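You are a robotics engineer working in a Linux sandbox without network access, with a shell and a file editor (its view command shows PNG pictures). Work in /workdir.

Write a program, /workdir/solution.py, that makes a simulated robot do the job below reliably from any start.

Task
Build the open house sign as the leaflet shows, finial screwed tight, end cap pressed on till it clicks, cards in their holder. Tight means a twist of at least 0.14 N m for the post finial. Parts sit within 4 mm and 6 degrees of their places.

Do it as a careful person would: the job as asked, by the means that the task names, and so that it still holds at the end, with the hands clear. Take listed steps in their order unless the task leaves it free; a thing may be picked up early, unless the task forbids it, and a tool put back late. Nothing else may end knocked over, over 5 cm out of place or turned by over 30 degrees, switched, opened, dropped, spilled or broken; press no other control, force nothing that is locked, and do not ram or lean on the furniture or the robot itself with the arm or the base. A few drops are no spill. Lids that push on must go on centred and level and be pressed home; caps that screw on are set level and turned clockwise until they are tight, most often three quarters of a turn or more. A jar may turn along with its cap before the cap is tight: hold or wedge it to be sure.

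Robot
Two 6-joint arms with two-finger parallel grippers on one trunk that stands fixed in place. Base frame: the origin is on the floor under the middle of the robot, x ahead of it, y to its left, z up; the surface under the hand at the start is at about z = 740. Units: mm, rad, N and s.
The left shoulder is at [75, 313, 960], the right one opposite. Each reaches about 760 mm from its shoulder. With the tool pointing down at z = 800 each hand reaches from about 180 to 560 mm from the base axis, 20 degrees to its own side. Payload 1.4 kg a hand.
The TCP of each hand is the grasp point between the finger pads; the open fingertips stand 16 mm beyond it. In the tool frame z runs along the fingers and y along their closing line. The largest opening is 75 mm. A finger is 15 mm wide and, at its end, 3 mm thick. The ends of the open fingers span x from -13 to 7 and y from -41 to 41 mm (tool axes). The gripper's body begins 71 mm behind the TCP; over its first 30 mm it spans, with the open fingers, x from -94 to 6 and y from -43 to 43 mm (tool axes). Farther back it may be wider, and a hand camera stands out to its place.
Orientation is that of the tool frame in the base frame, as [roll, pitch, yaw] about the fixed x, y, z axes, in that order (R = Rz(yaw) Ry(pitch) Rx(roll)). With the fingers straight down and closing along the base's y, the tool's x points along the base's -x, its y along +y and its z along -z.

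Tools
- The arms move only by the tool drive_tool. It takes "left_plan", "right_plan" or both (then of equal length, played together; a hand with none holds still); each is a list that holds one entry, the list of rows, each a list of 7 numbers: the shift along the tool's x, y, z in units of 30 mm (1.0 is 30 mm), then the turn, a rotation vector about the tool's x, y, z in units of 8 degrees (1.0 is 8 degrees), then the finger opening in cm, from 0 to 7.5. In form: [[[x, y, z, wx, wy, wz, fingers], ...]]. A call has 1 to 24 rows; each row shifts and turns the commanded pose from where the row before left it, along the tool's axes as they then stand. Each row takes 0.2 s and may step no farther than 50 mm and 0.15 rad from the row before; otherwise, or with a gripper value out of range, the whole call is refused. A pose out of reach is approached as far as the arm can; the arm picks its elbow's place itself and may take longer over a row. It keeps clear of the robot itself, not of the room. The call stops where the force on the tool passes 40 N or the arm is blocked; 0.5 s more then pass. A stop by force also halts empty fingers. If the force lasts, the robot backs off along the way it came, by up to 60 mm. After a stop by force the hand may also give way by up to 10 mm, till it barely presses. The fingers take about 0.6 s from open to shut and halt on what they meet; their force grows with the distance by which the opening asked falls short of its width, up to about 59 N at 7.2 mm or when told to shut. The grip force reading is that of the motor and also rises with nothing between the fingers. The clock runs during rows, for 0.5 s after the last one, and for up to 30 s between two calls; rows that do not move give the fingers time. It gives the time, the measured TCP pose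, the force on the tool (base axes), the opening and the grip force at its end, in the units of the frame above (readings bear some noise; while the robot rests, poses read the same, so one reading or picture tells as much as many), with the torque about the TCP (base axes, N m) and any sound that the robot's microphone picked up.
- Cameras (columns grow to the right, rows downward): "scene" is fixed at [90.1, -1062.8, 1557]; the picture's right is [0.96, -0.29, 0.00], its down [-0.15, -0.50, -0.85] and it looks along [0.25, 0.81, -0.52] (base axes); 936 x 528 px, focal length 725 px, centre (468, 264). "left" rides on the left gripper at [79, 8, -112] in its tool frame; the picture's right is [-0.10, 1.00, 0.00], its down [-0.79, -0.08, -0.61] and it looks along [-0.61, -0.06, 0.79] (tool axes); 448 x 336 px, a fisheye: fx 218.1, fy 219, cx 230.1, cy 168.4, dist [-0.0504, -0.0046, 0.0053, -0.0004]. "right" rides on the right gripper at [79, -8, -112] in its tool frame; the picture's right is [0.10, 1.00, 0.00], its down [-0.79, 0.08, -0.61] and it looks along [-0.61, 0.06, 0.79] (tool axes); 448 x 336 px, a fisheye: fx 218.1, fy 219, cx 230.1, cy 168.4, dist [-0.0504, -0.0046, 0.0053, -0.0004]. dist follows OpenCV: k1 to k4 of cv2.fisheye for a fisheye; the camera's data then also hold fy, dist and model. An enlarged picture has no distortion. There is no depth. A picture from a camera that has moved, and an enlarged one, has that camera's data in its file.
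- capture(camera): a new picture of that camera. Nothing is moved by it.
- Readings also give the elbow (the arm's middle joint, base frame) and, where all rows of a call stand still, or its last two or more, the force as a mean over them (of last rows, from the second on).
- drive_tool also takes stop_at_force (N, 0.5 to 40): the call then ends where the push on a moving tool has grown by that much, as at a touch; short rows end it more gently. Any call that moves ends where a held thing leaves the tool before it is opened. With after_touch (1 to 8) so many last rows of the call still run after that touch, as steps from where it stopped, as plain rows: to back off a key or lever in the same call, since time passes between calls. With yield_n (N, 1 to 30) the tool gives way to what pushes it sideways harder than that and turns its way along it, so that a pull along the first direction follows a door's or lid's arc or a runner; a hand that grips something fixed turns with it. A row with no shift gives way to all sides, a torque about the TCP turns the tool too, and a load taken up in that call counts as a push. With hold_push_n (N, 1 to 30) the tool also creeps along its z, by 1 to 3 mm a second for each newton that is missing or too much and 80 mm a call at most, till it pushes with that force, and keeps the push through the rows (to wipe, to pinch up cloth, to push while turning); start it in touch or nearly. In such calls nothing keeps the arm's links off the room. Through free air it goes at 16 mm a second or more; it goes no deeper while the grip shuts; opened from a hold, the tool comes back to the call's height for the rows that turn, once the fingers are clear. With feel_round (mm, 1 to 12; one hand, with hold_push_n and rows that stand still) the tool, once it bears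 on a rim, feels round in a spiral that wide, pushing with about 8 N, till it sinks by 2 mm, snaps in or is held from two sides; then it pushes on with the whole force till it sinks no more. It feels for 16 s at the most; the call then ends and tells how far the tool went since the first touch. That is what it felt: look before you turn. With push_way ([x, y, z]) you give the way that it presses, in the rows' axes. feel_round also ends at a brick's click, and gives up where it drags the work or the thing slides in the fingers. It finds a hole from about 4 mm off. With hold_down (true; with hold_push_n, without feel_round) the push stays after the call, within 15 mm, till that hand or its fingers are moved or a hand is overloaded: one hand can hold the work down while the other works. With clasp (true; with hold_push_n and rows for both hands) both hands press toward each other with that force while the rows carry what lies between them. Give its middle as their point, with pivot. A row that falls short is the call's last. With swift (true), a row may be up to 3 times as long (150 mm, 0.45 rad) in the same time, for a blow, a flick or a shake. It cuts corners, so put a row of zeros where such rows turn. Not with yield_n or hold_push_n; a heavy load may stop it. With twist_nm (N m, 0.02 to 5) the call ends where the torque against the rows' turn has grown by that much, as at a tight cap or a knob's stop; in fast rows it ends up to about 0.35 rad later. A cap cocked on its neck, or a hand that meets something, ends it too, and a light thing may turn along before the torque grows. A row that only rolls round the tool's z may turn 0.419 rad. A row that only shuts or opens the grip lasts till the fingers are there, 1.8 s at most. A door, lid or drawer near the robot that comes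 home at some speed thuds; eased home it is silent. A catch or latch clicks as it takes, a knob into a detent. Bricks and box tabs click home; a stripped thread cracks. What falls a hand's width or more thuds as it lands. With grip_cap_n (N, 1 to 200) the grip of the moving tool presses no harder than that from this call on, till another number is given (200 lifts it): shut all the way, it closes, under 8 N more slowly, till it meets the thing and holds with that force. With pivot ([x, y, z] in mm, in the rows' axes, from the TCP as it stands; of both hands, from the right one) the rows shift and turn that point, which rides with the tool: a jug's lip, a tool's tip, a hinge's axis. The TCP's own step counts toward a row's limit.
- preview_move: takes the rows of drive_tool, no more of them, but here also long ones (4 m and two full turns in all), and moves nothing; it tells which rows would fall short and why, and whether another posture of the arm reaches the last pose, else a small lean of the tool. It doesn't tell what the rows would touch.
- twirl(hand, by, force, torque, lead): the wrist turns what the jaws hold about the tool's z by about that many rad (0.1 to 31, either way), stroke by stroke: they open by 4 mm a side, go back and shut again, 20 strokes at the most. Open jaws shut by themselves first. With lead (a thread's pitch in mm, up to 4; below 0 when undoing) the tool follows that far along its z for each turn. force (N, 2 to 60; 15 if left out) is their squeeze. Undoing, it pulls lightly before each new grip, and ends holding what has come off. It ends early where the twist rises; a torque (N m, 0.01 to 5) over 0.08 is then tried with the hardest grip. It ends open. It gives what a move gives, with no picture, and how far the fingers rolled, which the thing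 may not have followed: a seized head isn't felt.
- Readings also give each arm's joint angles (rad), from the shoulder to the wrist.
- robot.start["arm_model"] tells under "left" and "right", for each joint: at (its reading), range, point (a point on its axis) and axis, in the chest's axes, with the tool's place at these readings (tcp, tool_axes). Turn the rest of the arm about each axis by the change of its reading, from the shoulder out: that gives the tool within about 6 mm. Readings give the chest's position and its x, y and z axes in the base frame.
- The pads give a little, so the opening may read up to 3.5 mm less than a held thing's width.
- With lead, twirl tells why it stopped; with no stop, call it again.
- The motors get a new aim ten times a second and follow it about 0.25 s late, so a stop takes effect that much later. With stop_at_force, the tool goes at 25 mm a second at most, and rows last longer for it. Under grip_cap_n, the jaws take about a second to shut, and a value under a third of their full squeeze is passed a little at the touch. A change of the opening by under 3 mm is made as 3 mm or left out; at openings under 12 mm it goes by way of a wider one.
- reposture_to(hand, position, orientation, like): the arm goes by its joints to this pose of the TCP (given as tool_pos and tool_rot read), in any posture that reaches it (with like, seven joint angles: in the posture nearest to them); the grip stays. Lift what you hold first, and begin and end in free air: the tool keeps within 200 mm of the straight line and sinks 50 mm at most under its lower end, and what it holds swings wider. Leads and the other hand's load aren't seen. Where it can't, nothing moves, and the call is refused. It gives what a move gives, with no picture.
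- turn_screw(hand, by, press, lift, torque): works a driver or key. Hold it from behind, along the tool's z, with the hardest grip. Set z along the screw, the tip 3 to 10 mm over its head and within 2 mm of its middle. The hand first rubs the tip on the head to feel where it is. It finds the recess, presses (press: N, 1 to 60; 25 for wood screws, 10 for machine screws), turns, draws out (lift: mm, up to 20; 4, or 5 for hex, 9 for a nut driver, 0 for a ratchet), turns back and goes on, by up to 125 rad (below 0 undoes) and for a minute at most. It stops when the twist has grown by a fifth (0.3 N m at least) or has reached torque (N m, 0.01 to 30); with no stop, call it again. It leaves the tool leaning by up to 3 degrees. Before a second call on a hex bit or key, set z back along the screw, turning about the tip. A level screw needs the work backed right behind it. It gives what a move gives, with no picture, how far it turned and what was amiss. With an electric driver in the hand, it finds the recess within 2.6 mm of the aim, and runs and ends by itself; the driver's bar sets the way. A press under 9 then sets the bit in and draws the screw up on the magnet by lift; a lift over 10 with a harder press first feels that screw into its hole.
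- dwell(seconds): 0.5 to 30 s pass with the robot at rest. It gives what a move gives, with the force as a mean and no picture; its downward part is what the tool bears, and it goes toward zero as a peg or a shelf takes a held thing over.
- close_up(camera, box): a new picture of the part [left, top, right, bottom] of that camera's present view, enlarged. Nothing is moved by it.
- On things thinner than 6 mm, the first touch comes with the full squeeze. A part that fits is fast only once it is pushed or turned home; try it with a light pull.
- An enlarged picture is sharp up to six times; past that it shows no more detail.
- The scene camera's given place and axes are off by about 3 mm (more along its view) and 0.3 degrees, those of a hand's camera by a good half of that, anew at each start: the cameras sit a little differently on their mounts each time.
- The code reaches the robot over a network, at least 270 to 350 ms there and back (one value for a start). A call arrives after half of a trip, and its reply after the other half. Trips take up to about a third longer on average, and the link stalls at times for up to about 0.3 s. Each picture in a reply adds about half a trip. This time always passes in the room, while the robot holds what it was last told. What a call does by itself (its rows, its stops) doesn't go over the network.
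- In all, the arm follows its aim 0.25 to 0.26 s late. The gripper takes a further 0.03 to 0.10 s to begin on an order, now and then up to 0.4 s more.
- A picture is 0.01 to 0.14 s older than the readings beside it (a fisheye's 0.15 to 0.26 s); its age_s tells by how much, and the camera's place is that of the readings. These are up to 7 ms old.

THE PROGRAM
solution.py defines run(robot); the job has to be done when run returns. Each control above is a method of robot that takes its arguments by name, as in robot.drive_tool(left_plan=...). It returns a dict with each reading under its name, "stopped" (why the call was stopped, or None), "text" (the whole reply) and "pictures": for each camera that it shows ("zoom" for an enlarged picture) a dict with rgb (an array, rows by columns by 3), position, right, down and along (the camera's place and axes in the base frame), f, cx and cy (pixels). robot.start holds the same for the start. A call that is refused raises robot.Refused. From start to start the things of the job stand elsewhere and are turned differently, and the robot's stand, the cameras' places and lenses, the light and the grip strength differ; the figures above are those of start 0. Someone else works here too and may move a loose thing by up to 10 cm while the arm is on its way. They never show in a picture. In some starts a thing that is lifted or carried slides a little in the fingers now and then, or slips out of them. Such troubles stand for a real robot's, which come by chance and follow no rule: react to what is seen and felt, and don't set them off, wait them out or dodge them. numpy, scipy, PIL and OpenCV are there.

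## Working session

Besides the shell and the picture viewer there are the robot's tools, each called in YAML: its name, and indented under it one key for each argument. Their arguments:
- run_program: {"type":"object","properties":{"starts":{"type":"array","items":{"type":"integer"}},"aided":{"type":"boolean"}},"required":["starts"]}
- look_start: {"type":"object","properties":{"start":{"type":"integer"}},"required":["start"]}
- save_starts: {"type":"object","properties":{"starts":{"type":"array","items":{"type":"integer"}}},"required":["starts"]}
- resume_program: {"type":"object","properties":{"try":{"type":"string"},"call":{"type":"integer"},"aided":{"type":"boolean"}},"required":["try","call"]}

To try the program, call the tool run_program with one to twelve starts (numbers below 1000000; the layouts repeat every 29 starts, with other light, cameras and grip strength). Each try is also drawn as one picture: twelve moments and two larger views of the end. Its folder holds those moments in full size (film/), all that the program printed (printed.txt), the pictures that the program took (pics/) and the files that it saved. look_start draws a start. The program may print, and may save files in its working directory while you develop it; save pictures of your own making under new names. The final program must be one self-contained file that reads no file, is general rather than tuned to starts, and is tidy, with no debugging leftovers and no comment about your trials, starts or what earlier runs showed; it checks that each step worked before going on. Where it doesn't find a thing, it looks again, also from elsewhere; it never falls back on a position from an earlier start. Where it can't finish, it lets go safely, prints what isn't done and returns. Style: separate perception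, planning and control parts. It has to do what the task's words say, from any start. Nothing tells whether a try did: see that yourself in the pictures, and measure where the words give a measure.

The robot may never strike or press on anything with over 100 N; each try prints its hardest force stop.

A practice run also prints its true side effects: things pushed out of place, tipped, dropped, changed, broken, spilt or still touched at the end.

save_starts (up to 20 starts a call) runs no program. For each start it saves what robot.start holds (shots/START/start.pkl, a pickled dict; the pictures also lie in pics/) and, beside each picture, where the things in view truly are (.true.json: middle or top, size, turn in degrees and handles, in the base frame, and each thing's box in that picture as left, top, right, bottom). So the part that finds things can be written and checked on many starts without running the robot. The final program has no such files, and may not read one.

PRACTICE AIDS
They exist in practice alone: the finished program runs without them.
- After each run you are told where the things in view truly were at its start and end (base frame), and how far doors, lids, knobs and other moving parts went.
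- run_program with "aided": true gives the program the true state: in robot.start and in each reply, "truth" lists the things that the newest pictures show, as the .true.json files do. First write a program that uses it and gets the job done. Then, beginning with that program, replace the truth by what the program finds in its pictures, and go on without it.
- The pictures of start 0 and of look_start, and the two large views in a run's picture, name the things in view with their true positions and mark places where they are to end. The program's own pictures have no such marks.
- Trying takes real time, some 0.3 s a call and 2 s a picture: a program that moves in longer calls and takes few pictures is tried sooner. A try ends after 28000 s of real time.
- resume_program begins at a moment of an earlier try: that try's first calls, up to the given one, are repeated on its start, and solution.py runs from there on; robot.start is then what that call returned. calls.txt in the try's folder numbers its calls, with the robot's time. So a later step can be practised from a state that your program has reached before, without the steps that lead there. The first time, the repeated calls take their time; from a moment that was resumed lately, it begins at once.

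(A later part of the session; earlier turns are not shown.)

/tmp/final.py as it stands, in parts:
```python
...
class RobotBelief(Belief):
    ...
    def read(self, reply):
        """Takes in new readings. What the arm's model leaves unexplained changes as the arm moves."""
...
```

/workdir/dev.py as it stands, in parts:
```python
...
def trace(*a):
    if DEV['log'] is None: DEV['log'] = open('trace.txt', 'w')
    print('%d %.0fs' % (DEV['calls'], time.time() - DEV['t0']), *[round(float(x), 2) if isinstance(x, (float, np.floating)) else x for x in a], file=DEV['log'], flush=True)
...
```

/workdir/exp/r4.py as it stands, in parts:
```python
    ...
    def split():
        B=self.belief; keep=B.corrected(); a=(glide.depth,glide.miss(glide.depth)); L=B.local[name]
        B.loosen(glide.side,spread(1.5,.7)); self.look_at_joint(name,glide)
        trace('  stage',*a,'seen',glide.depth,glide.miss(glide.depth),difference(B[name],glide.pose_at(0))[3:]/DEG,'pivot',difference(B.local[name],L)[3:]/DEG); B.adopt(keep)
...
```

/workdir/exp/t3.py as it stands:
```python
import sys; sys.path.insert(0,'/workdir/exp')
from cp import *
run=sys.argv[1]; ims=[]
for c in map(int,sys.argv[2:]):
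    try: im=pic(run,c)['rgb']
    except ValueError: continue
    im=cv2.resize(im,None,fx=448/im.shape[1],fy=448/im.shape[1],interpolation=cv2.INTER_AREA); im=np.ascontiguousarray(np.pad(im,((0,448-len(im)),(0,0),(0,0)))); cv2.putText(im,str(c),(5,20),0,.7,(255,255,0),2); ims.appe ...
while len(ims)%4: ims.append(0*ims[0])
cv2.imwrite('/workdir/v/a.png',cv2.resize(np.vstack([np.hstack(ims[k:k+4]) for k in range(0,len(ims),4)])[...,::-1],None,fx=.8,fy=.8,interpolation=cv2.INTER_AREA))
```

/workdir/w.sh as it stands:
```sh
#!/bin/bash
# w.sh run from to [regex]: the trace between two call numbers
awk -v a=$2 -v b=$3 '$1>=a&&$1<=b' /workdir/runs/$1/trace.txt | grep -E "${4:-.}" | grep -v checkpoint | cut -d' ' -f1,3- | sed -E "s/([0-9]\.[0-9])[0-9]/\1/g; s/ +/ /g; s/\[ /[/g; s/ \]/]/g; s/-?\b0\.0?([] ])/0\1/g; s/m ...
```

```bash
cd /workdir && python3 exp/t3.py 055_start203 650 651 652 653 654 667 668 669 670 671; ./w.sh 055_start203 560 642 | cut -c1-260 | tail -50
```

```text
560 steer -8.0 [-0.2 -0.6 0.4] [0 0 -0.1]
565 #208 base++++++ n932 f62 w52 1.4mm 0.0deg
565 #209 finial n277 f55 w36 0.1mm 0.2deg
565 seen -8.8 [0.7 0.1 0] [0 -0.2 -0.1]
566 steer -5.0 [0.9 1.0 1.5] [0 -0.2 0]
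567 steer -2.5 [0.1 0.4 1.4] [0.1 -0.2 0]
568 press 3.0 1 0 -> 4.4 [-0.1 0.3 0] [0.1 0 -0.1] [-2.3 2.8 0.3]
573 #210 base++++++ n926 f60 w52 0.6mm 0.1deg
573 #211 finial n279 f58 w38 0.1mm 0.4deg
573 seen 4.6 [0.2 0.1 0] [0 -0.3 -0.1]
573 ENTERED finial 0
574 press 6.0 2.5 0 -> 4.6 [0.9 0.6 0] [0.4 -1.2 0] [0.6 -1.6 4.6]
579 #212 base++++++ n922 f61 w51 2.3mm 0.5deg
579 #213 finial n284 f60 w43 0.5mm 1.5deg
579 seen 4.7 [0.2 0.2 0] [0.2 -0.3 -0.1]
580 released at 6.4 1.5 0.1
587 #214 base+++++++ n1540 f67 w51 2.7mm 0.3deg
587 #215 finial n416 f70 w50
587 SIGN {finial: 6.3/0.1} true po+1.0 ar+0 pa-0.2 ri+0.5z929
587 PLACED finial 6.2 0 0.3
587 stroke left 4.3 100.0 [-0.9 0 -0.3 9.]
597 #216 base+++++++ n2204 f64 w55 2.8mm 0.3deg
597 height 6.1 [0.5 0.0 0.0] true po+1.0 ar+0 pa-0.2 ri+0.5z929
598 steer -30.0 [-0.1 1.8 1.8] [-0.3 -0.5 0.4]
599 steer -30.0 [0.5 0.4 0.6] [0 -0.2 0]
600 steer -16 [-1.5 1.2 -0.3] [0.4 0 0.1]
601 steer -6 [-0.3 -0.7 0.1] [0.2 0 0.1]
606 #217 base+++++++ n1676 f61 w53 1.5mm 0.2deg
606 height 6.3 [0.2 0.3 0.1] true po+1.0 ar+0 pa-0.2 ri+0.5z929
607 steer 0 [-0.5 -0.8 -0.7] [0.3 0 0.2]
608 steer 0 [0.5 -0.3 0] [0.3 -0.1 0.3]
614 #218 base+++++++ n1544 f55 w52 2.0mm 0.2deg
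614 height 6.2 [-0.9 0.9 0.0] true po+1.0 ar+0 pa-0.2 ri+0.5z929
620 #219 base+++++++ n1644 f60 w52 3.2mm 0.4deg
620 height 6.4 [-0.2 0.7 0.1] true po+1.0 ar+0 pa-0.2 ri+0.5z929
622 turn 1 100.0 0 
626 turn 2 100.0 0 
630 turn 3 100.0 0 
637 #220 base+++++++ n1641 f49 w52 1.6mm 0.2deg
637 height 5.5 [-0.2 1.0 -0.0] true po+1.0 ar+0 pa-0.2 ri+0.5z929
```

View /workdir/v/a.png

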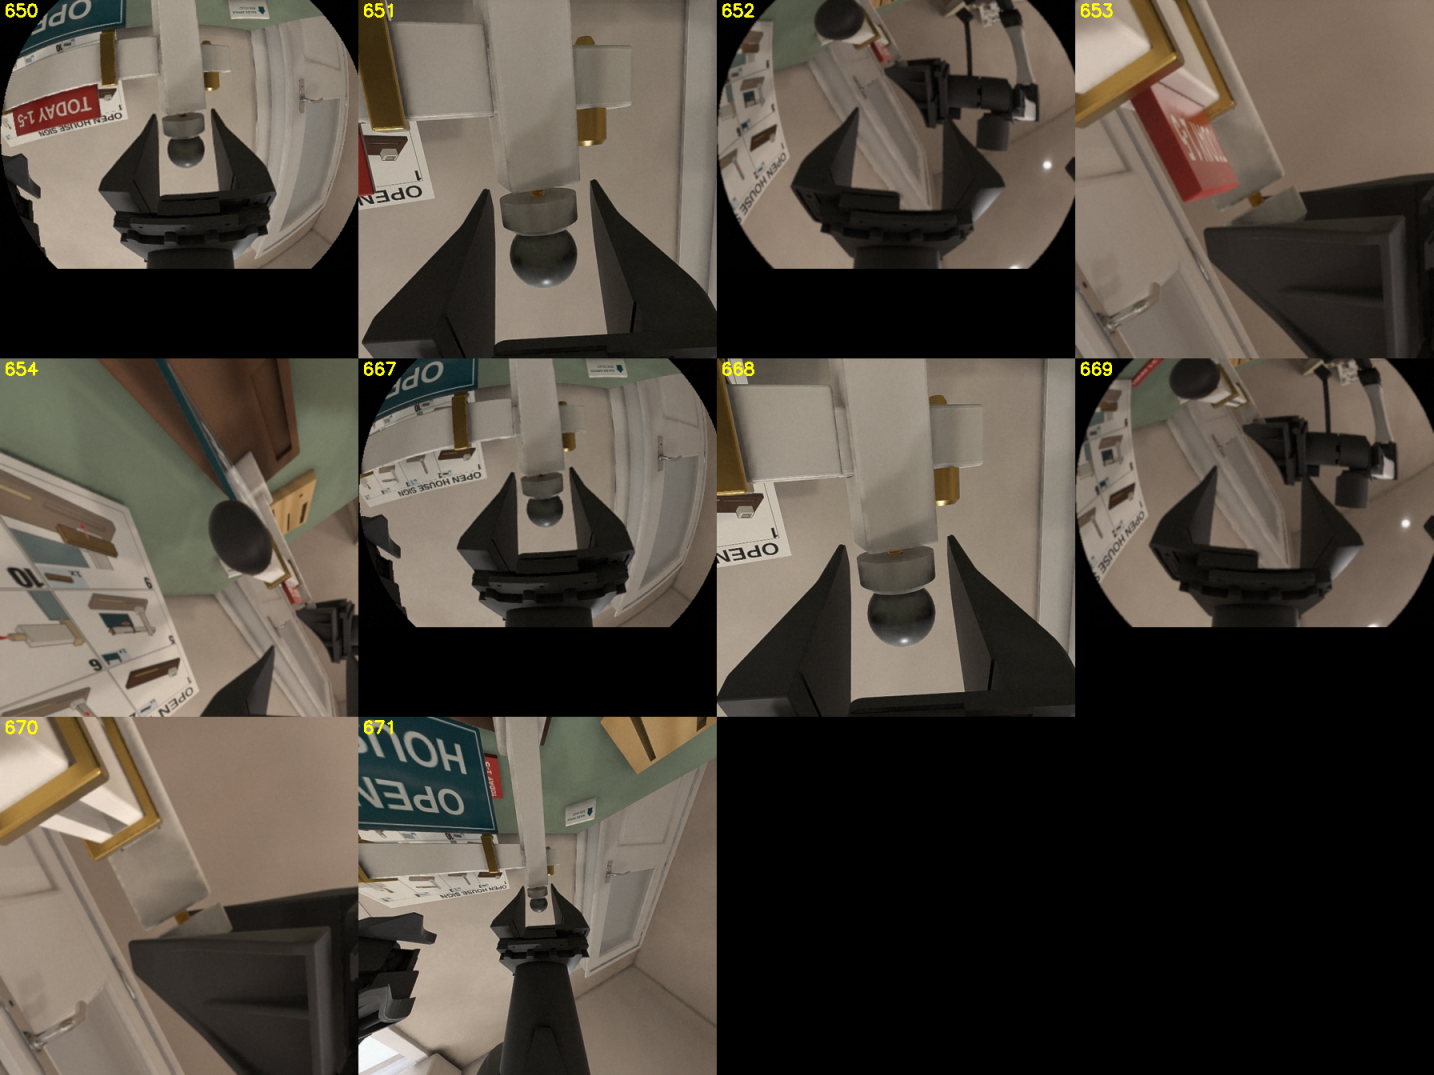

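```bash
cd /workdir && cat dev.py | head -150; ls runs/055_start203 | grep -v "^cp_\|^case_" | head -20; cat exp/cp.py
```

```text
# ---- development only
import pickle, time, os, traceback
np.set_printoptions(precision=2, suppress=True, linewidth=200)
LIMIT = 6600
DEV = dict(log=None, n=0, calls=0, pics=0, t0=time.time(), truth={}, robot=None)
def trace(*a):
    if DEV['log'] is None: DEV['log'] = open('trace.txt', 'w')
    print('%d %.0fs' % (DEV['calls'], time.time() - DEV['t0']), *[round(float(x), 2) if isinstance(x, (float, np.floating)) else x for x in a], file=DEV['log'], flush=True)
def overlay(belief, view, names):
    im = np.ascontiguousarray(view.picture.rgb.astype('u1')); poses = belief.poses()
    for n in names:
        p = Probes(view.picture, PARTS[n].shape, belief.relative(n, view.camera)[0], view.things(belief, poses, n), spread(0, 0), 260)
        if p.count:
            for u, v in zip(p.pixels, Match([p], [np.eye(6)]).pull(np.zeros(p.count))[0]):
                cv2.circle(im, tuple(int(x) for x in u * 16), 10, (0, 255, 0) if v > .35 else (255, 0, 255), -1, cv2.LINE_AA, 4)
    if im.shape[1] > 448: im = cv2.resize(im[:, 204:732], (448, 448), interpolation=cv2.INTER_AREA)
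    return np.pad(im, ((0, 448 - len(im)), (0, 0), (0, 0)))
def trace_fit(belief, s, views, names):
    if not views or DEV.get('quiet'): return
    DEV['n'] += 1; n = names[0]; c = views[0].camera; m = PARTS[n].shape.middle
    a, b = belief.relative(n, c)[0], s.belief.relative(n, c)[0]
    trace('fit#%d' % DEV['n'], n + '+' * (len(names) - 1), 'n%d f%d w%d%s moved %.1fmm %.1fdeg' % (s.expected, 100 * s.found, 100 * s.weakest, ' p%d' % (100 * s.painted) * (s.painted is not Sighting.painted), norm(apply(a, m) - apply(b, m)), norm(difference(a, b)[3:]) / DEG))
    caller = [f.name for f in traceback.extract_stack()]
    if 'near_pinch' in caller and 'search_hand' not in caller and (s.merit < .36 and DEV['n'] < 500 or DEV['n'] % 23 == 0): keep_case(belief, views, n)
    if (n != 'base' or s.found < .45) and ('search_hand' not in caller or s.merit > .36) and DEV['n'] < 900:
        show = set(names) | {k for k in s.belief.poses() if k == 'base' or s.belief.parent[k] in PARTS}
        cv2.imwrite('f%03d.jpg' % DEV['n'], np.hstack([overlay(s.belief, v, show) for v in views])[..., ::-1])
def keep_case(belief, views, n):
    b = dict(vars(belief)); b['arms'] = {s: a.flaws for s, a in b['arms'].items()}
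    pickle.dump((n, b, [(v.camera, {**vars(v.picture), 'rgb': cv2.imencode('.jpg', v.picture.rgb.astype('u1'), [1, 97])[1]}) for v in views]), open('case_%d.pkl' % DEV['n'], 'wb'))
def checkpoint(w, tag):
    keep = {k: v for k, v in vars(w).items() if k not in ('belief', 'eyes', 'hands', 'last_hold')}
    b = dict(vars(w.belief)); b['arms'] = {s: a.flaws for s, a in b['arms'].items()}
    pickle.dump((keep, b, w.eyes.tones, {k: getattr(w.hands, k) for k in ('aim', 'opening', 'droop')}, None), open('cp_%d.pkl' % DEV['calls'], 'wb'))
    if not DEV.get('kept'): DEV['kept'] = 1; pickle.dump({**DEV['start']}, open('start.pkl', 'wb'))
    trace('checkpoint', tag)
def restore(cls, robot, path):
    keep, b, tones, h, start = pickle.load(open(path, 'rb')); robot.start = DEV['start'] = start or pickle.load(open(os.path.dirname(path) + '/start.pkl', 'rb'))
    w = cls(robot); vars(w).update(keep); w.eyes.tones = tones; vars(w.hands).update(h)
    for s, f in b.pop('arms').items(): w.belief.arms[s].flaws = f
    vars(w.belief).update(b); DEV['calls'] = int(path.split('_')[-1][:-4]); return w
NAMES = {'sign base': 'base', 'sign parts rack': 'rack', 'sign post': 'post', 'sign arm': 'arm', 'brass locking peg': 'peg', 'hanging sign panel': 'panel', 'rider strip': 'rider', 'card holder': 'holder', 'sales card pack': 'cards', 'arm end cap': 'cap', 'post finial': 'finial', 'sign leaflet': 'leaflet'}
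def true_pose(t):
    n = NAMES[t['name']]; T = pose(np.r_[t['centre'][:2], 0], rot(Z * t['yaw'] * DEG)) @ resting(n, PARTS[n].rests[0])
    if n in ('panel', 'rider'): T[2, 3] = t['foot_top_z'][0]
    return T
def off_truth(n, at):
    if n not in DEV['truth']: return ''
    T = true_pose(DEV['truth'][n]); m = PARTS[n].shape.middle
    return 'off %.0fmm %.0fdeg' % (norm(apply(at, m) - DEV['truth'][n]['centre']), min(norm(difference(at @ u, T)[3:]) for u in PARTS[n].turns) / DEG)
def sign_truth():
    t = DEV['truth']; out = []
    if 'base' not in t: return ''
    x = rot(Z * t['base']['yaw'] * DEG)[:, 0]
    for a, b, d in (('post', 'base', -85), ('arm', 'post', 85), ('panel', 'arm', 15.2), ('rider', 'arm', 16.5)):
        if a in t and b in t and norm(np.subtract(t[a]['centre'], t[b]['centre'])[:2] - d * x[:2]) < 60: out.append('%s%+.1f' % (a[:2], np.subtract(t[a]['centre'], t[b]['centre']) @ x - d) + ('z%d' % t[a]['centre'][2] if a == 'rider' else ''))
    return 'true ' + ' '.join(out)
class Spy:
    def __init__(s, robot): s.r = robot; s.start = DEV['start'] = robot.start; s.Refused = robot.Refused; s.note(robot.start)
    def note(s, r):
        for t in r.get('truth', []):
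            if t['name'] in NAMES: DEV['truth'][NAMES[t['name']]] = t
    def __getattr__(s, name):
        def f(**k):
            if time.time() - DEV['t0'] > LIMIT: raise SystemExit('time limit')
            try: r = getattr(s.r, name)(**k)
            except s.Refused as e: trace('REFUSED', name, e); raise
            DEV['calls'] += 1; s.note(r)
            if 'chest axes' in r['text']:
                extra = r['text'].split('chest axes')[-1].split('\n')[1:]
                if extra: trace('TEXT', name, ' | '.join(extra)[:330])
            return r
        return f
calls.txt
f001.jpg
f002.jpg
f003.jpg
f007.jpg
f008.jpg
f009.jpg
f010.jpg
f011.jpg
f012.jpg
f013.jpg
f014.jpg
f015.jpg
f016.jpg
f017.jpg
f018.jpg
f019.jpg
f020.jpg
f023.jpg
f024.jpg
import sys,pickle,glob,re,os; sys.path.insert(0,'/workdir')
import solution as S
from solution import *
class R0:
    class Refused(Exception): pass
def load(run,call):
    return restore(Worker,R0(),f'/workdir/runs/{run}/cp_{call}.pkl')
import json
from PIL import Image
def pic(run,call):
    calls=[int(l.split()[0]) for l in open(f'/workdir/runs/{run}/calls.txt') if 'capture' in l or 'close_up' in l]
    fs=sorted(glob.glob(f'/workdir/runs/{run}/pics/*.png'),key=lambda f:int(os.path.basename(f).split('_')[0]))
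    f=fs[len(fs)-len(calls)+calls.index(call)]
    return {**json.load(open(f[:-3]+'json')),'rgb':np.array(Image.open(f).convert('RGB'))}
def show(B,views,names,out='/workdir/v/a.png',sc=.6):
    cv2.imwrite(out,cv2.resize(np.hstack([overlay(B,v,names) for v in views])[...,::-1],None,fx=sc,fy=sc,interpolation=cv2.INTER_AREA))
def views_at(w,run,call,cams):
    return [w.eyes.view_of(c,Picture(pic(run,call+k),np.median(w.eyes.tones[c],0))) for k,c in enumerate(cams)]
def last_views(w,run,call):
    kinds={int(l.split()[0]):l.split()[3] for l in open(f'/workdir/runs/{run}/calls.txt') if l.split()[0].isdigit()}
    out=[]
    while kinds[call] in('capture','close_up'):
        d=pic(run,call); c=min(('scene',*SIDES),key=lambda c:norm(w.belief[c+' camera'][:3,3]-d['position']))
        out.insert(0,w.eyes.view_of(c,Picture(d,np.median(w.eyes.tones[c],0)))); call-=1
    return out
def pose_arms(w,run,calls):
    """sets the joints from whole pictures: calls={side:call}"""
    st=S.DEV['start']
    for side,c in calls.items():
        arm=Kinematics(side,st); mount=inv(arm.tool(arm.angles(st[f'{side}_joint angles'])))@camera_pose(st['pictures'][side])
        w.belief.q[side]=arm.solve(camera_pose(pic(run,c))@inv(mount))[0]; w.belief.gap[side]=75; w.belief.put(side,pose(),spread(1.5,.4),side+' arm')
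    w.belief.follow_joints()
def case(run,n):
    w=load(run,min(int(f.split('_')[-1][:-4]) for f in glob.glob(f'/workdir/runs/{run}/cp_*')))
    name,b,vs=pickle.load(open(f'/workdir/runs/{run}/case_{n}.pkl','rb')); views=[]
    for s,f in b.pop('arms').items(): w.belief.arms[s].flaws=f
    vars(w.belief).update(b)
    for c,d in vs:
        p=Picture.__new__(Picture); vars(p).update(d,rgb=cv2.imdecode(d['rgb'],1).astype('f4')); views.append(w.eyes.view_of(c.split()[0],p))
    return w,name,views
```

```bash
cd /workdir && cat src/60_hands.py; sed -n 255,300p src/70_job.py
```

```text
# ======================================================================================
# Control: moving the arms
# ======================================================================================

class Trouble(Exception):
    """A step did not go as it should; the text says how."""


class Hands:
    """Drives the soft arms by joint angles, making up for their friction and droop from the readings."""

    FRICTION = np.array([0.8, 3.2, 1.5, 6.5, 6.5, 7.5]) / 1000  # how far each joint trails its aim

    def __init__(self, robot, belief):
        self.robot, self.belief, self.reply = robot, belief, robot.start
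        self.drawn = {side: Kinematics(side, robot.start) for side in SIDES}
        self.aim, self.opening = dict(belief.q), dict.fromkeys(SIDES, WIDEST)
        self.droop = {side: np.zeros(6) for side in SIDES}
        self.clicked = False  # something has been heard to click home, and not to come off since
        self.thudded = False  # something has been heard to fall

    def call(self, control, **arguments):
        try:
            self.reply = control(**arguments)
        except self.robot.Refused as refusal:
            raise Trouble(f"a move was refused: {refusal}") from None
        heard = " ".join(re.findall("heard: .*", self.reply["text"]))
        for sound in re.findall("click|snap|pop", heard):
            self.clicked = sound != "pop"
        self.thudded |= "thud" in heard
        self.belief.read(self.reply)

    def renew_aim(self, side):
        """Commands the present pose outright, so that the aim from which rows count is known."""
        self.aim[side] = self.within_limits(side, self.belief.q[side] + self.droop[side])
        tool = self.drawn[side].tool(self.aim[side])
        self.call(self.robot.reposture_to, hand=side, position=tool[:3, 3].tolist(),
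                  orientation=Rotation.from_matrix(tool[:3, :3]).as_euler("xyz").tolist(),
                  like=list(map(float, self.reply[f"{side}_joint angles"])))

    def within_limits(self, side, q):
        return np.clip(q, self.drawn[side].low + (0.01, 0.01, -0.05, 0.01, 0.01, 0.01), self.drawn[side].high - 0.01)

    def drive(self, aims, pace=1.0, **options):
        """Leads each named hand through its joint aims, in rows of at most pace times the longest allowed.

        A move with a twist stop may end early; the reason is then given back.
        """
        tracks = {side: np.vstack([self.aim[side], self.within_limits(side, np.array(q))]) for side, q in aims.items()}
        knots = np.arange(len(next(iter(tracks.values()))), dtype=float)

        def rows_at(side, times):
            tools = self.drawn[side].tool(np.stack([np.interp(times, knots, q) for q in tracks[side].T], 1))
            steps = inv(tools[:-1]) @ tools[1:]
            return np.c_[steps[:, :3, 3] / 30, rotvec(steps[:, :3, :3]) / (8 * DEG),
                         np.full(len(steps), self.opening[side] / 10)]

        fine = np.linspace(0, knots[-1], 8 * len(knots) - 7)
        sizes = np.max([np.maximum(norm(rows[:, :3]) / 1.45, norm(rows[:, 3:6]) / 0.95)
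                        for rows in (rows_at(side, fine) for side in tracks)], 0)
        counts = np.maximum(np.ceil(8 * sizes.reshape(-1, 8).max(1) / pace), 1)
        times = np.concatenate([[0], *(k + np.arange(1, count + 1) / count for k, count in enumerate(counts))])
        for first in range(0, len(times) - 1, 24):
            plans = {f"{side}_plan": [rows_at(side, times[first:first + 25]).tolist()] for side in tracks}
            self.call(self.robot.drive_tool, **plans, **options)
            if why := self.reply["stopped"]:
                for side in tracks:
                    self.renew_aim(side)
                if "twist_nm" in options and "passed its limit" not in why:
                    return why
                raise Trouble(f"a move was stopped: {why}")
        self.aim.update({side: track[-1] for side, track in tracks.items()})
        return ""

    def joints_for(self, side, tools):
        q, room = self.belief.arms[side].solve(tools @ inv(self.belief.local[side]))
        if np.min(room) < -0.12:
            raise Trouble(f"the {side} hand can't reach that far")
        return q

    def lead(self, side, step):
        """How far the aim must lie beyond the joints while they make a step."""
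        return self.droop[side] + np.clip(step, -self.FRICTION, self.FRICTION)

    def go(self, side, waypoints, pace=1.0, learning=0.4):
        """Goes through joint waypoints in free air, and learns the droop from where it arrives."""
        aims = waypoints + self.lead(side, np.diff([self.belief.q[side], *waypoints], axis=0))
        self.drive({side: [*aims, aims[-1]]}, pace)
        if self.lags(side) and norm(self.reply[f"{side}_contact_force"]) < 12:
            self.renew_aim(side)
            self.drive({side: [aims[-1]] * 2}, 0.3)
        self.check_free(side)
        self.droop[side] = np.clip(self.droop[side] + learning * (waypoints[-1] - self.belief.q[side]), -0.03, 0.03)

    def leeway(self, side):
        """How far a hand may trail its aim in free air; an outstretched arm sags and trails most."""
        stretch = norm((self.belief[side][:3, 3] - self.drawn[side].origin)[:2])
        return np.interp(stretch, (480, 600), (11, 19))

    def lags(self, side):
        droop = np.clip(self.aim[side] - self.belief.q[side], np.minimum(self.droop[side], 0), np.maximum(self.droop[side], 0))
        lag = difference(*self.drawn[side].tool([self.aim[side] - droop, self.belief.q[side]]))
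        lag[2] -= np.clip(lag[2], 0, 6)
        if norm(lag[:3]) > 7 or norm(lag[3:]) > 3 * DEG: trace("LAG", lag / (1, 1, 1, DEG, DEG, DEG), self.belief.q[side], self.reply[f"{side}_contact_force"])
        return norm(lag[:3]) > self.leeway(side) or norm(lag[3:]) > 4 * DEG

    def check_free(self, side):
        """Gives way at once if something has held the hand back."""
        if self.lags(side):
            self.renew_aim(side)
            raise Trouble(f"the {side} hand met something")

    def relax(self, *sides):
        self.drive({side: np.linspace(self.aim[side], self.belief.q[side] + self.droop[side], 4)[1:] for side in sides})

    def reach(self, side, tool, step=12.0):
        """Goes straight to a true tool pose."""
        start = self.belief[side]
        count = int(norm(difference(tool, start) * (1, 1, 1, 150, 150, 150)) / step) + 1
        self.go(side, self.joints_for(side, np.array([between(start, tool, k / count) for k in range(1, count + 1)])))

    def bends(self, side, point):
        """How far the aims must lie beyond the joints for each newton (along x, y and z) pressed with at a point."""
        return (self.belief.arms[side].jacobian(self.belief.q[side], point)[:3] / Kinematics.STIFFNESS).T

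    def grip(self, side, opening, force=200):
        self.opening[side] = float(np.clip(opening, 0, WIDEST))
        self.drive({side: [self.aim[side]] * 3}, grip_cap_n=force)
        return self.belief.gap[side]


class Glide:
    """Leads a hand, or the part in it, along a straight way, on which pose_at gives its pose for each depth.

    While the joints keep turning the same way their lag stays the same, so that one of its points,
    the nose, can be steered finely by small shifts of the aim.
    """

    CATCH = 2.5  # a leading corner is set about this deep into the mouth

    def __init__(self, hands, side, name, pose_at, nose=(0, 0, 0)):
        self.hands, self.belief, self.side, self.name, self.pose_at = hands, hands.belief, side, name, pose_at
        self.nose, self.askew, self.bias, self.steps = np.array(nose, float), pose(), np.zeros(6), 0
        self.part, self.asked = PARTS.get(name), self.depth
        self.entry = None  # the hand's pose on the part, from before the part was caught in its seat

    @property
    def way(self):
        return (self.pose_at(1) - self.pose_at(0))[:3, 3]

    @property
    def point(self):
        return apply(self.belief[self.name], self.nose)

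    def miss(self, depth):
        return self.point - apply(self.pose_at(depth) @ self.askew, self.nose)

    @property
    def depth(self):
        return self.miss(0) @ self.way

    @property
    def aside(self):
        return norm(self.miss(self.depth))

    @property
    def hold(self):
        """The hand's pose on the part. What the seat bends is not followed, for the bending would then grow and grow."""
        hold, along = self.belief.relative(self.side, self.name)[0], self.way @ self.pose_at(0)[:3, :3]
        return hold if self.entry is None else shifted(self.entry, along * (along @ (hold - self.entry)[:3, 3]))

    def joints(self, depth, askew):
        wanted = self.pose_at(depth) @ askew
        wanted = shifted(turned(wanted, self.bias[3:], apply(wanted, self.nose)), self.bias[:3])
        return self.hands.joints_for(self.side, wanted @ self.hold)

    def aims(self, depths):
        ahead = np.where(np.diff([self.asked, *depths]) < 0, -10, 10)
        here, before = (np.array([self.joints(depth, self.askew) for depth in each]) for each in (depths, depths - ahead))
        self.asked = depths[-1]
        return here + self.hands.lead(self.side, here - before)

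    def stations(self, depth, step):
        return np.linspace(self.asked, depth, int(abs(depth - self.asked) / step) + 3)[1:]

    def steer_to(self, depth):
        """Goes on through free air, and learns from where the nose arrives."""
        self.hands.drive({self.side: self.aims(self.stations(depth, 8))})
        self.hands.check_free(self.side)
        turn = difference(self.belief[self.name], self.pose_at(depth) @ self.askew)[3:]
        trace("steer", depth, self.miss(depth), turn / DEG)
        self.steps += 1
        self.bias -= max(0.7 - 0.1 * self.steps, 0.4) * np.r_[self.miss(depth), turn * (norm(turn) > 0.8 * DEG)]
        if norm(self.bias[:3]) > 1.35 * self.hands.leeway(self.side):
            self.relax()
            raise Trouble(f"something holds the {self.side} hand off its way")

    def home_in(self, depth, within, tries=4):
        for _ in range(tries):
            self.steer_to(depth)
            if self.aside < within:
                break

    def sideways(self, out, mm, newtons, twist=0.0):
        """A change of the aims that makes a nose slide over a face, by a distance and against a drag, and turn on it."""
        jacobian = self.belief.arms[self.side].jacobian(self.belief.q[self.side], self.point)
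        give, sink = self.compliance @ out, self.compliance @ self.way
        shift = mm * out + newtons * (give - sink * (give @ self.way) / (sink @ self.way))
        damping = np.diag([300, 300, 300, 0, 0, 0])  # keeps a nearly straight elbow from flapping
        return jacobian.T @ np.linalg.solve(jacobian @ jacobian.T + damping, np.r_[shift, twist * self.way])

    def push(self, newtons):
        return self.hands.bends(self.side, self.point) @ self.way * newtons

    @property
    def compliance(self):
        return self.belief.arms[self.side].compliance(self.belief.q[self.side], self.point)

    def press_to(self, depth, force=0.0, wiggle=0.0):
        """Goes on in touch and ends pushing with a force; a wiggle circles and twists about the way meanwhile."""
        aims = self.aims(np.r_[np.linspace(self.asked, depth, 15)[1:] if wiggle else self.stations(depth, 3), depth])
        count, out = len(aims), unit(np.cross(self.way, (1, 2, 3)))
        aims += np.minimum(np.arange(1, count + 1) / 3, 1)[:, None] * self.push(force)
        twist = 0 if self.part is None or self.part.round else 0.5 / norm(self.part.corner)
        for k in range(1, count - 1) if wiggle else ():
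            size = wiggle * min(k / (count - 6), 1)
            aims[k] += self.sideways(rot(self.way * k * 1.2) @ out, size, 0.3 * size, twist * np.sin(0.75 * (count - 1 - k)))
        self.hands.drive({self.side: aims})
        trace("press", depth, force, wiggle, "->", self.depth, self.miss(self.depth), difference(self.belief[self.name], self.pose_at(depth))[3:] / DEG, self.hands.reply[f"{self.side}_contact_force"])
        return self.depth

    def corners(self):
        """The corners of the nose, first those in which a shove also bears it down."""
        bearing, reach = np.linalg.solve(self.compliance, self.way) @ self.pose_at(0)[:3, :3], np.array(self.part.corner)
        return sorted(np.unique(corners(-reach, reach), axis=0), key=lambda corner: -self.inset(corner) @ bearing)

    def inset(self, corner):
        return np.sign(-corner if self.part.hollow else corner) * self.part.inset

    def leaning(self, corner):
        """The part's own motion by which a corner of its nose leads and points into the mouth."""
        slopes = np.clip(self.CATCH / np.maximum(2 * np.abs(corner) - self.part.inset, 1), 3.5 * DEG, 14 * DEG)
        tilt = np.cross(np.sign(corner) * slopes, self.way @ self.pose_at(0)[:3, :3])
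        return shifted(turned(pose(), tilt, self.nose + corner), -self.inset(corner))

    def line_up(self, depth, askew):
        self.asked, self.askew = depth, askew
        self.hands.go(self.side, [self.joints(depth, askew)], pace=0.3, learning=0)

    def edge_in(self, corner, depth):
        """Sets the leading corner in, slides it into the mouth's corner, rights the part there and goes on to a depth."""
        home, push = shifted(self.askew, self.inset(corner)), self.push(1)
        half = turned(pose(), rotvec(home[:3, :3]) / 2, self.nose + corner)
        shove = self.sideways(self.pose_at(0)[:3, :3] @ np.sign(self.inset(corner)), 2.3, 0.6)
        stages = ((1.5, self.askew, 0, 0, 3), (2.5, self.askew, 0, 0.7, 2), (2.5, home, 1, 0.9, 7), (5, half, 1, 1.5, 4),
                  (6, pose(), 0.5, 1.5, 4), (depth, pose(), 0, 2, 3))
        aims, last = [self.hands.aim[self.side]], self.joints(self.asked, self.askew)
        for self.asked, self.askew, aside, ahead, rows in stages:
            q = self.joints(self.asked, self.askew) + aside * shove
            aims += list(np.linspace(aims[-1], q + self.hands.lead(self.side, 3 * (q - last)) + ahead * push, rows + 1)[1:])
            last = q
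        self.hands.drive({self.side: aims[1:]})
        trace("edge", corner, "->", self.depth, self.miss(self.depth))

    def back_to(self, depth):
        self.relax()
        self.hands.drive({self.side: self.aims(self.stations(depth, 4))})

    def relax(self):
        self.asked = self.depth
        self.hands.relax(self.side)


        self.trail[side] = []
        self.look_at_held(name, side)
        trace("held", unscrew(self.belief.local[name] @ move.grasp.tools[0]) / (1, 1, 1, DEG, DEG, DEG))

    def come_up_to_sign(self, move):
        def look():
            self.check_sign([self.eyes.whole(move.side), *self.eyes.close(move.side, self.belief[move.side][:3, 3], 80)])

        if not np.isfinite(move.cost):
            raise Trouble(f"the {move.held} can't be held")
        self.come_up(move.held, move, look)

    def hold_sign(self, move):
        self.come_up_to_sign(move)
        self.hands.grip(move.side, 0)

    def let_go(self, side, back=APPROACH):
        self.hands.grip(side, max(self.belief.gap[side] + OPEN_TO_LEAVE + 2, 16))
        self.hands.reach(side, self.belief[side] @ pose(-back * Z), step=8)
        self.trail[side] = []

    def hand_over(self, name, side, move):
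        def look():
            middle, radius = apply(self.belief[name], PARTS[name].shape.middle), PARTS[name].shape.radius + 10
            self.check_held(name, side, [view for camera in SIDES for view in self.eyes.close(camera, middle, radius)]
                            + [self.eyes.whole(move.side)])

        tool = move.part @ inv(self.belief.local[name])
        self.make_room(side, [tool])
        self.travel(side, self.hands.joints_for(side, tool))
        self.come_up(name, replace(move, part=self.belief[name]), look)
        self.close_on(name, move.side, move.grasp)
        self.let_go(side)
        self.look_at_held(name, move.side)

    def set_down(self, name, side, move):
        def tool_at(depth):
            return shifted(move.part, -depth * Z) @ inv(self.belief.local[name])

        self.make_room(side, [tool_at(-LIFT), tool_at(0)])
        self.travel(side, self.hands.joints_for(side, tool_at(-LIFT)))
        self.look_at_held(name, side, may_slide=False)
        glide = Glide(self.hands, side, side, tool_at)
        for depth in (-16, -9, -4):
            glide.steer_to(depth)
        glide.press_to(1, 1.5)
```

```bash
cd /workdir && cat > exp/shake.py <<'E'
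import glob,re,sys
for d in sorted(glob.glob('runs/04[6-9]_*')+glob.glob('runs/05*')):
    try: L=open(d+'/trace.txt').read().split('\n')
    except: continue
    seq=[];cur=None
    for l in L:
        if ' stroke ' in l: cur=[l.split(' ',3)[3],[],0,0]; seq.append(cur)
        elif cur and ' height ' in l:
            m={k:float(v) for k,v in re.findall(r'(po|ar|pa|ri)([+-][\d.]+)',l.split('true')[-1])}; cur[1].append(m)
        elif cur and ' turn ' in l: cur[2]+=1
        elif cur and 'thud' in l: cur[3]+=1
        elif cur and ('checkpoint' in l or 'SIGN' in l): cur=None
    for s in seq:
        if not s[1]: continue
        f=lambda k:(lambda v:'%4.1f'%(max(v)-min(v)) if v else '  - ')([m[k] for m in s[1] if k in m])
        n=int(d.split('start')[1])
        print(d[5:].replace('start',''),'L%d'%(n%29),re.sub(r'\s+',' ',s[0]),'n',s[2],'ar',f('ar'),'pa',f('pa'),'ri',f('ri'),'THUD'*s[3])
E
python3 exp/shake.py | sort -k2,2V | cut -c1-120
```

```text
049_58 L0 left 4.26 110.0 [-0.87 -0. -0.5 9. ] n 21 ar  1.0 pa  2.0 ri  4.0 
055_203 L0 left 4.31 100.0 [-0.94 -0. -0.34 9. ] n 9 ar  3.0 pa  2.0 ri  1.0 THUD
055_203 L0 left 4.63 100.0 [-0.98 -0. -0.17 9. ] n 18 ar  1.0 pa  1.0 ri   -  
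048_59 L1 left 4.27 100.0 [-0.98 -0. -0.17 9. ] n 23 ar  1.0 pa  1.0 ri  1.0 
048_59 L1 left 4.52 110.0 [-1. -0. -0. 9.] n 3 ar  3.0 pa  5.0 ri  1.0 
051_30 L1 left 4.42 110.0 [-1. 0. 0. 9.] n 26 ar  1.0 pa  0.0 ri  1.0 
055_204 L1 left 4.53 110.0 [-1. -0. -0. 9.] n 25 ar  1.0 pa  0.0 ri  3.0 
048_60 L2 left 4.51 100.0 [-1. -0. -0. 9.] n 27 ar  1.2 pa  1.3 ri  1.2 
050_31 L2 left 4.5 100.0 [-1. -0. -0. 9.] n 27 ar  2.0 pa  1.0 ri  1.5 
055_205 L2 left 4.49 100.0 [-1. -0. -0. 9.] n 27 ar  0.9 pa  1.9 ri  1.9 
048_61 L3 left 4.27 100.0 [-0.94 -0. -0.34 9. ] n 30 ar  0.0 pa  1.0 ri  3.0 
050_32 L3 left 4.27 110.0 [-0.87 -0. -0.5 9. ] n 3 ar  1.0 pa  3.0 ri  2.0 
050_32 L3 left 4.41 110.0 [-0.87 -0. -0.5 9. ] n 19 ar  1.0 pa  2.0 ri  2.0 
055_206 L3 left 4.25 110.0 [-0.87 -0. -0.5 9. ] n 24 ar  1.0 pa  2.0 ri  2.0 
048_4 L4 left 4.28 100.0 [-0.94 -0. -0.34 9. ] n 25 ar  1.0 pa  6.0 ri  3.0 
051_33 L4 left 4.26 110.0 [-0.87 -0. -0.5 9. ] n 22 ar  1.0 pa  1.0 ri  1.0 
055_207 L4 left 4.27 110.0 [-0.87 -0. -0.5 9. ] n 3 ar  3.0 pa  4.0 ri  1.0 
055_207 L4 left 4.33 110.0 [-0.87 -0. -0.5 9. ] n 19 ar  1.0 pa  3.0 ri  2.0 
048_63 L5 left 4.28 100.0 [-0.94 -0. -0.34 9. ] n 28 ar  1.0 pa  2.0 ri  2.0 
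051_34 L5 left 4.32 100.0 [-0.94 -0. -0.34 9. ] n 28 ar  2.2 pa  1.1 ri  2.1 
055_208 L5 left 4.33 100.0 [-0.94 -0. -0.34 9. ] n 27 ar  1.2 pa  1.1 ri  2.0 
048_64 L6 left 4.46 100.0 [-1. -0. -0. 9.] n 26 ar  1.0 pa  1.0 ri  3.0 
051_35 L6 left 4.45 100.0 [-1. -0. -0. 9.] n 27 ar  3.0 pa  3.0 ri  2.0 
052_93 L6 left 4.41 100.0 [-1. -0. -0. 9.] n 27 ar  1.0 pa  1.0 ri  2.0 
055_209 L6 left 4.43 100.0 [-1. -0. -0. 9.] n 27 ar  1.0 pa  1.0 ri  1.0 
048_7 L7 left 4.23 110.0 [-0.87 -0. -0.5 9. ] n 21 ar  1.0 pa  0.0 ri  1.0 
051_36 L7 left 4.06 120.0 [-0.87 -0. -0.5 9. ] n 19 ar  1.0 pa  2.0 ri  1.0 
055_210 L7 left 4.29 110.0 [-0.87 -0. -0.5 9. ] n 22 ar  1.0 pa  3.0 ri  1.0 
048_66 L8 left 4.28 100.0 [-0.94 -0. -0.34 9. ] n 27 ar  1.0 pa  1.0 ri  2.0 
051_37 L8 left 4.28 100.0 [-0.94 -0. -0.34 9. ] n 29 ar  0.0 pa  1.0 ri  2.0 
055_211 L8 left 4.28 110.0 [-0.87 -0. -0.5 9. ] n 25 ar  1.0 pa  1.0 ri  2.0 
048_67 L9 left 4.37 100.0 [-0.98 -0. -0.17 9. ] n 27 ar  1.6 pa  2.1 ri  3.2 
052_125 L9 left 4.35 100.0 [-0.98 -0. -0.17 9. ] n 29 ar  1.3 pa  1.1 ri  2.1 
052_154 L9 left 4.33 100.0 [-0.98 0. -0.17 9. ] n 26 ar  1.5 pa  2.2 ri  2.9 
052_96 L9 left 4.36 100.0 [-0.98 -0. -0.17 9. ] n 28 ar  1.5 pa  1.1 ri  1.8 
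054_125 L9 left 4.27 100.0 [-0.98 -0. -0.17 9. ] n 27 ar  1.2 pa  1.1 ri  1.1 
054_38 L9 left 4.27 100.0 [-0.98 -0. -0.17 9. ] n 27 ar  0.2 pa  1.1 ri  3.1 
054_96 L9 left 4.29 100.0 [-0.98 -0. -0.17 9. ] n 27 ar  1.2 pa  1.1 ri  1.1 
049_68 L10 left 4.27 100.0 [-0.94 -0. -0.34 9. ] n 30 ar  2.0 pa 12.0 ri  2.0 
049_40 L11 left 4.22 110.0 [-0.87 -0. -0.5 9. ] n 26 ar  1.0 pa  1.0 ri  1.0 
051_69 L11 left 4.23 110.0 [-0.87 -0. -0.5 9. ] n 24 ar  1.0 pa  2.0 ri  2.0 
047_12 L12 left 4.29 110.0 [-0.87 -0. -0.5 9. ] n 3 ar  2.0 pa  2.0 ri  2.0 
047_12 L12 left 4.36 100.0 [-0.98 -0. -0.17 9. ] n 23 ar  1.0 pa  1.0 ri  1.0 
049_41 L12 left 4.29 100.0 [-0.94 -0. -0.34 9. ] n 28 ar  1.0 pa  1.0 ri  1.0 
049_42 L13 left 4.28 110.0 [-1. -0. -0. 9.] n 26 ar  1.1 pa  2.0 ri  0.0 
050_71 L13 left 4.38 100.0 [-1. -0. -0. 9.] n 27 ar  1.1 pa  1.0 ri  2.0 
051_100 L13 left 4.37 100.0 [-1. -0. -0. 9.] n 26 ar  3.0 pa  3.0 ri  1.0 
054_42 L13 right 4.37 110.0 [-0.87 -0. -0.5 9. ] n 28 ar  1.9 pa  2.0 ri  1.1 
049_43 L14 left 4.29 100.0 [-0.94 -0. -0.34 9. ] n 27 ar  1.0 pa  1.0 ri  1.0 
050_72 L14 left 4.3 100.0 [-0.94 -0. -0.34 9. ] n 28 ar  1.0 pa  1.0 ri  2.0 
047_15 L15 left 4.04 120.0 [-0.87 -0. -0.5 9. ] n 23 ar  2.0 pa  3.0 ri  2.0 
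050_44 L15 left 3.9 120.0 [-0.87 -0. -0.5 9. ] n 20 ar  1.0 pa  1.0 ri  1.0 
054_44 L15 left 4.1 120.0 [-0.87 -0. -0.5 9. ] n 19 ar  1.0 pa  2.0 ri  2.0 
047_45 L16 left 4.32 100.0 [-0.94 -0. -0.34 9. ] n 28 ar  0.1 pa  1.0 ri  1.0 
048_16 L16 left 4.5 100.0 [-0.98 -0. -0.17 9. ] n 27 ar  2.3 pa  0.1 ri  0.2 
052_103 L16 left 4.34 100.0 [-0.94 -0. -0.34 9. ] n 28 ar  1.2 pa  2.1 ri  2.0 
052_74 L16 left 4.33 100.0 [-0.94 -0. -0.34 9. ] n 3 ar  0.2 pa  5.0 ri  4.0 
052_74 L16 left 4.41 100.0 [-0.94 -0. -0.34 9. ] n 21 ar  3.2 pa  5.0 ri  3.1 
052_74 L16 left 5.15 100.0 [-0.98 -0. -0.17 9. ] n 4 ar  0.2 pa  1.0 ri  1.1 
054_103 L16 left 4.3 100.0 [-0.94 -0. -0.34 9. ] n 27 ar  1.2 pa  1.0 ri  2.0 
054_74 L16 left 4.28 100.0 [-0.94 -0. -0.34 9. ] n 27 ar  1.2 pa  1.1 ri  2.1 
049_46 L17 left 4.26 110.0 [-0.87 -0. -0.5 9. ] n 24 ar  1.0 pa  3.0 ri  3.0 
050_75 L17 left 4.27 110.0 [-0.87 -0. -0.5 9. ] n 24 ar  1.0 pa  2.0 ri  2.0 
047_18 L18 left 4.29 100.0 [-0.98 -0. -0.17 9. ] n 27 ar  1.4 pa  2.3 ri  1.8 
050_47 L18 left 4.29 100.0 [-0.98 -0. -0.17 9. ] n 9 ar  1.3 pa  0.9 ri  1.3 
050_47 L18 left 4.49 110.0 [-0.98 -0. -0.17 9. ] n 17 ar  2.2 pa  0.9 ri  1.7 
052_76 L18 left 4.53 100.0 [-1. -0. -0. 9.] n 27 ar  2.1 pa  2.2 ri  1.9 
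054_47 L18 left 4.29 100.0 [-0.98 -0. -0.17 9. ] n 27 ar  1.3 pa  1.4 ri  1.3 
047_19 L19 left 4.37 100.0 [-0.98 -0. -0.17 9. ] n 26 ar  1.2 pa  2.0 ri  2.1 
050_48 L19 left 4.28 100.0 [-0.98 -0. -0.17 9. ] n 27 ar  1.8 pa  1.0 ri  1.2 
052_77 L19 left 4.3 100.0 [-0.98 -0. -0.17 9. ] n 27 ar  1.4 pa  1.1 ri  1.2 
054_48 L19 left 4.29 100.0 [-0.98 -0. -0.17 9. ] n 3 ar  3.4 pa  5.1 ri  0.9 
054_48 L19 left 4.36 100.0 [-0.98 -0. -0.17 9. ] n 24 ar  1.6 pa  2.2 ri  2.3 
049_49 L20 left 3.97 120.0 [-0.87 -0. -0.5 9. ] n 24 ar  1.0 pa  1.0 ri  3.0 
052_78 L20 left 3.95 120.0 [-0.87 -0. -0.5 9. ] n 21 ar  4.0 pa  4.0 ri  2.0 
049_50 L21 left 4.35 100.0 [-1. -0. -0. 9.] n 27 ar  0.9 pa  2.2 ri  0.4 
050_79 L21 left 4.28 100.0 [-0.98 -0. -0.17 9. ] n 26 ar  0.8 pa  1.3 ri  0.5 
049_51 L22 left 4.32 100.0 [-0.98 -0. -0.17 9. ] n 27 ar  0.9 pa  2.6 ri  1.8 
052_80 L22 left 4.29 100.0 [-0.98 0. -0.17 9. ] n 27 ar  1.1 pa  2.2 ri  2.2 
054_51 L22 left 4.33 100.0 [-0.98 -0. -0.17 9. ] n 27 ar  1.7 pa  0.9 ri  1.3 
049_52 L23 left 4.32 100.0 [-0.94 -0. -0.34 9. ] n 28 ar  1.0 pa  1.0 ri  0.0 
050_81 L23 left 4.31 100.0 [-0.94 -0. -0.34 9. ] n 27 ar  1.0 pa  1.0 ri  2.0 
047_24 L24 left 4.25 110.0 [-0.87 -0. -0.5 9. ] n 21 ar  0.0 pa  1.0 ri  1.0 
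050_53 L24 left 4.23 110.0 [-0.87 -0. -0.5 9. ] n 22 ar  2.0 pa  2.0 ri  2.0 
051_82 L24 left 4.26 110.0 [-0.87 -0. -0.5 9. ] n 22 ar  1.0 pa  2.0 ri  3.0 
049_54 L25 left 4.42 100.0 [-1. 0. 0. 9.] n 26 ar  1.1 pa  2.0 ri  2.0 
047_26 L26 left 4.3 100.0 [-0.94 -0. -0.34 9. ] n 30 ar  1.0 pa  1.0 ri  2.0 
050_55 L26 left 4.3 100.0 [-0.94 0. -0.34 9. ] n 29 ar  1.0 pa  1.0 ri  2.0 
052_84 L26 left 4.31 100.0 [-0.94 -0. -0.34 9. ] n 28 ar  1.0 pa  1.0 ri  1.0 
055_200 L26 left 4.29 100.0 [-0.94 -0. -0.34 9. ] n 28 ar  1.0 pa  1.0 ri  1.0 
047_27 L27 left 4.43 100.0 [-0.98 0. -0.17 9. ] n 27 ar  4.3 pa  2.2 ri  2.9 THUD
048_27 L27 left 4.36 110.0 [-1. -0. -0. 9.] n 24 ar  2.4 pa  1.0 ri  1.2 
051_56 L27 left 4.37 110.0 [-1. -0. -0. 9.] n 24 ar  1.7 pa  1.7 ri  1.2 
054_56 L27 left 4.28 110.0 [-1. -0. -0. 9.] n 3 ar  4.1 pa  3.1 ri  2.5 
054_56 L27 left 4.36 110.0 [-1. -0. -0. 9.] n 21 ar  1.5 pa  1.9 ri  2.2 
055_201 L27 left 4.44 110.0 [-1. -0. -0. 9.] n 18 ar  0.9 pa  2.2 ri  1.0 
055_201 L27 left 4.85 100.0 [-0.98 -0. -0.17 9. ] n 8 ar  0.7 pa  1.0 ri  0.3 
047_28 L28 left 4.32 100.0 [-0.94 -0. -0.34 9. ] n 28 ar  1.0 pa  1.0 ri  1.0 
051_57 L28 left 4.27 100.0 [-0.94 -0. -0.34 9. ] n 25 ar  0.0 pa  1.0 ri  2.0 
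052_86 L28 left 4.31 110.0 [-0.87 -0. -0.5 9. ] n 3 ar  3.0 pa  5.0 ri  1.0 
052_86 L28 left 4.45 100.0 [-0.94 -0. -0.34 9. ] n 21 ar  1.0 pa  1.0 ri  1.0 
055_202 L28 left 4.28 100.0 [-0.94 -0. -0.34 9. ] n 27 ar  3.0 pa  1.0 ri  2.0 
```

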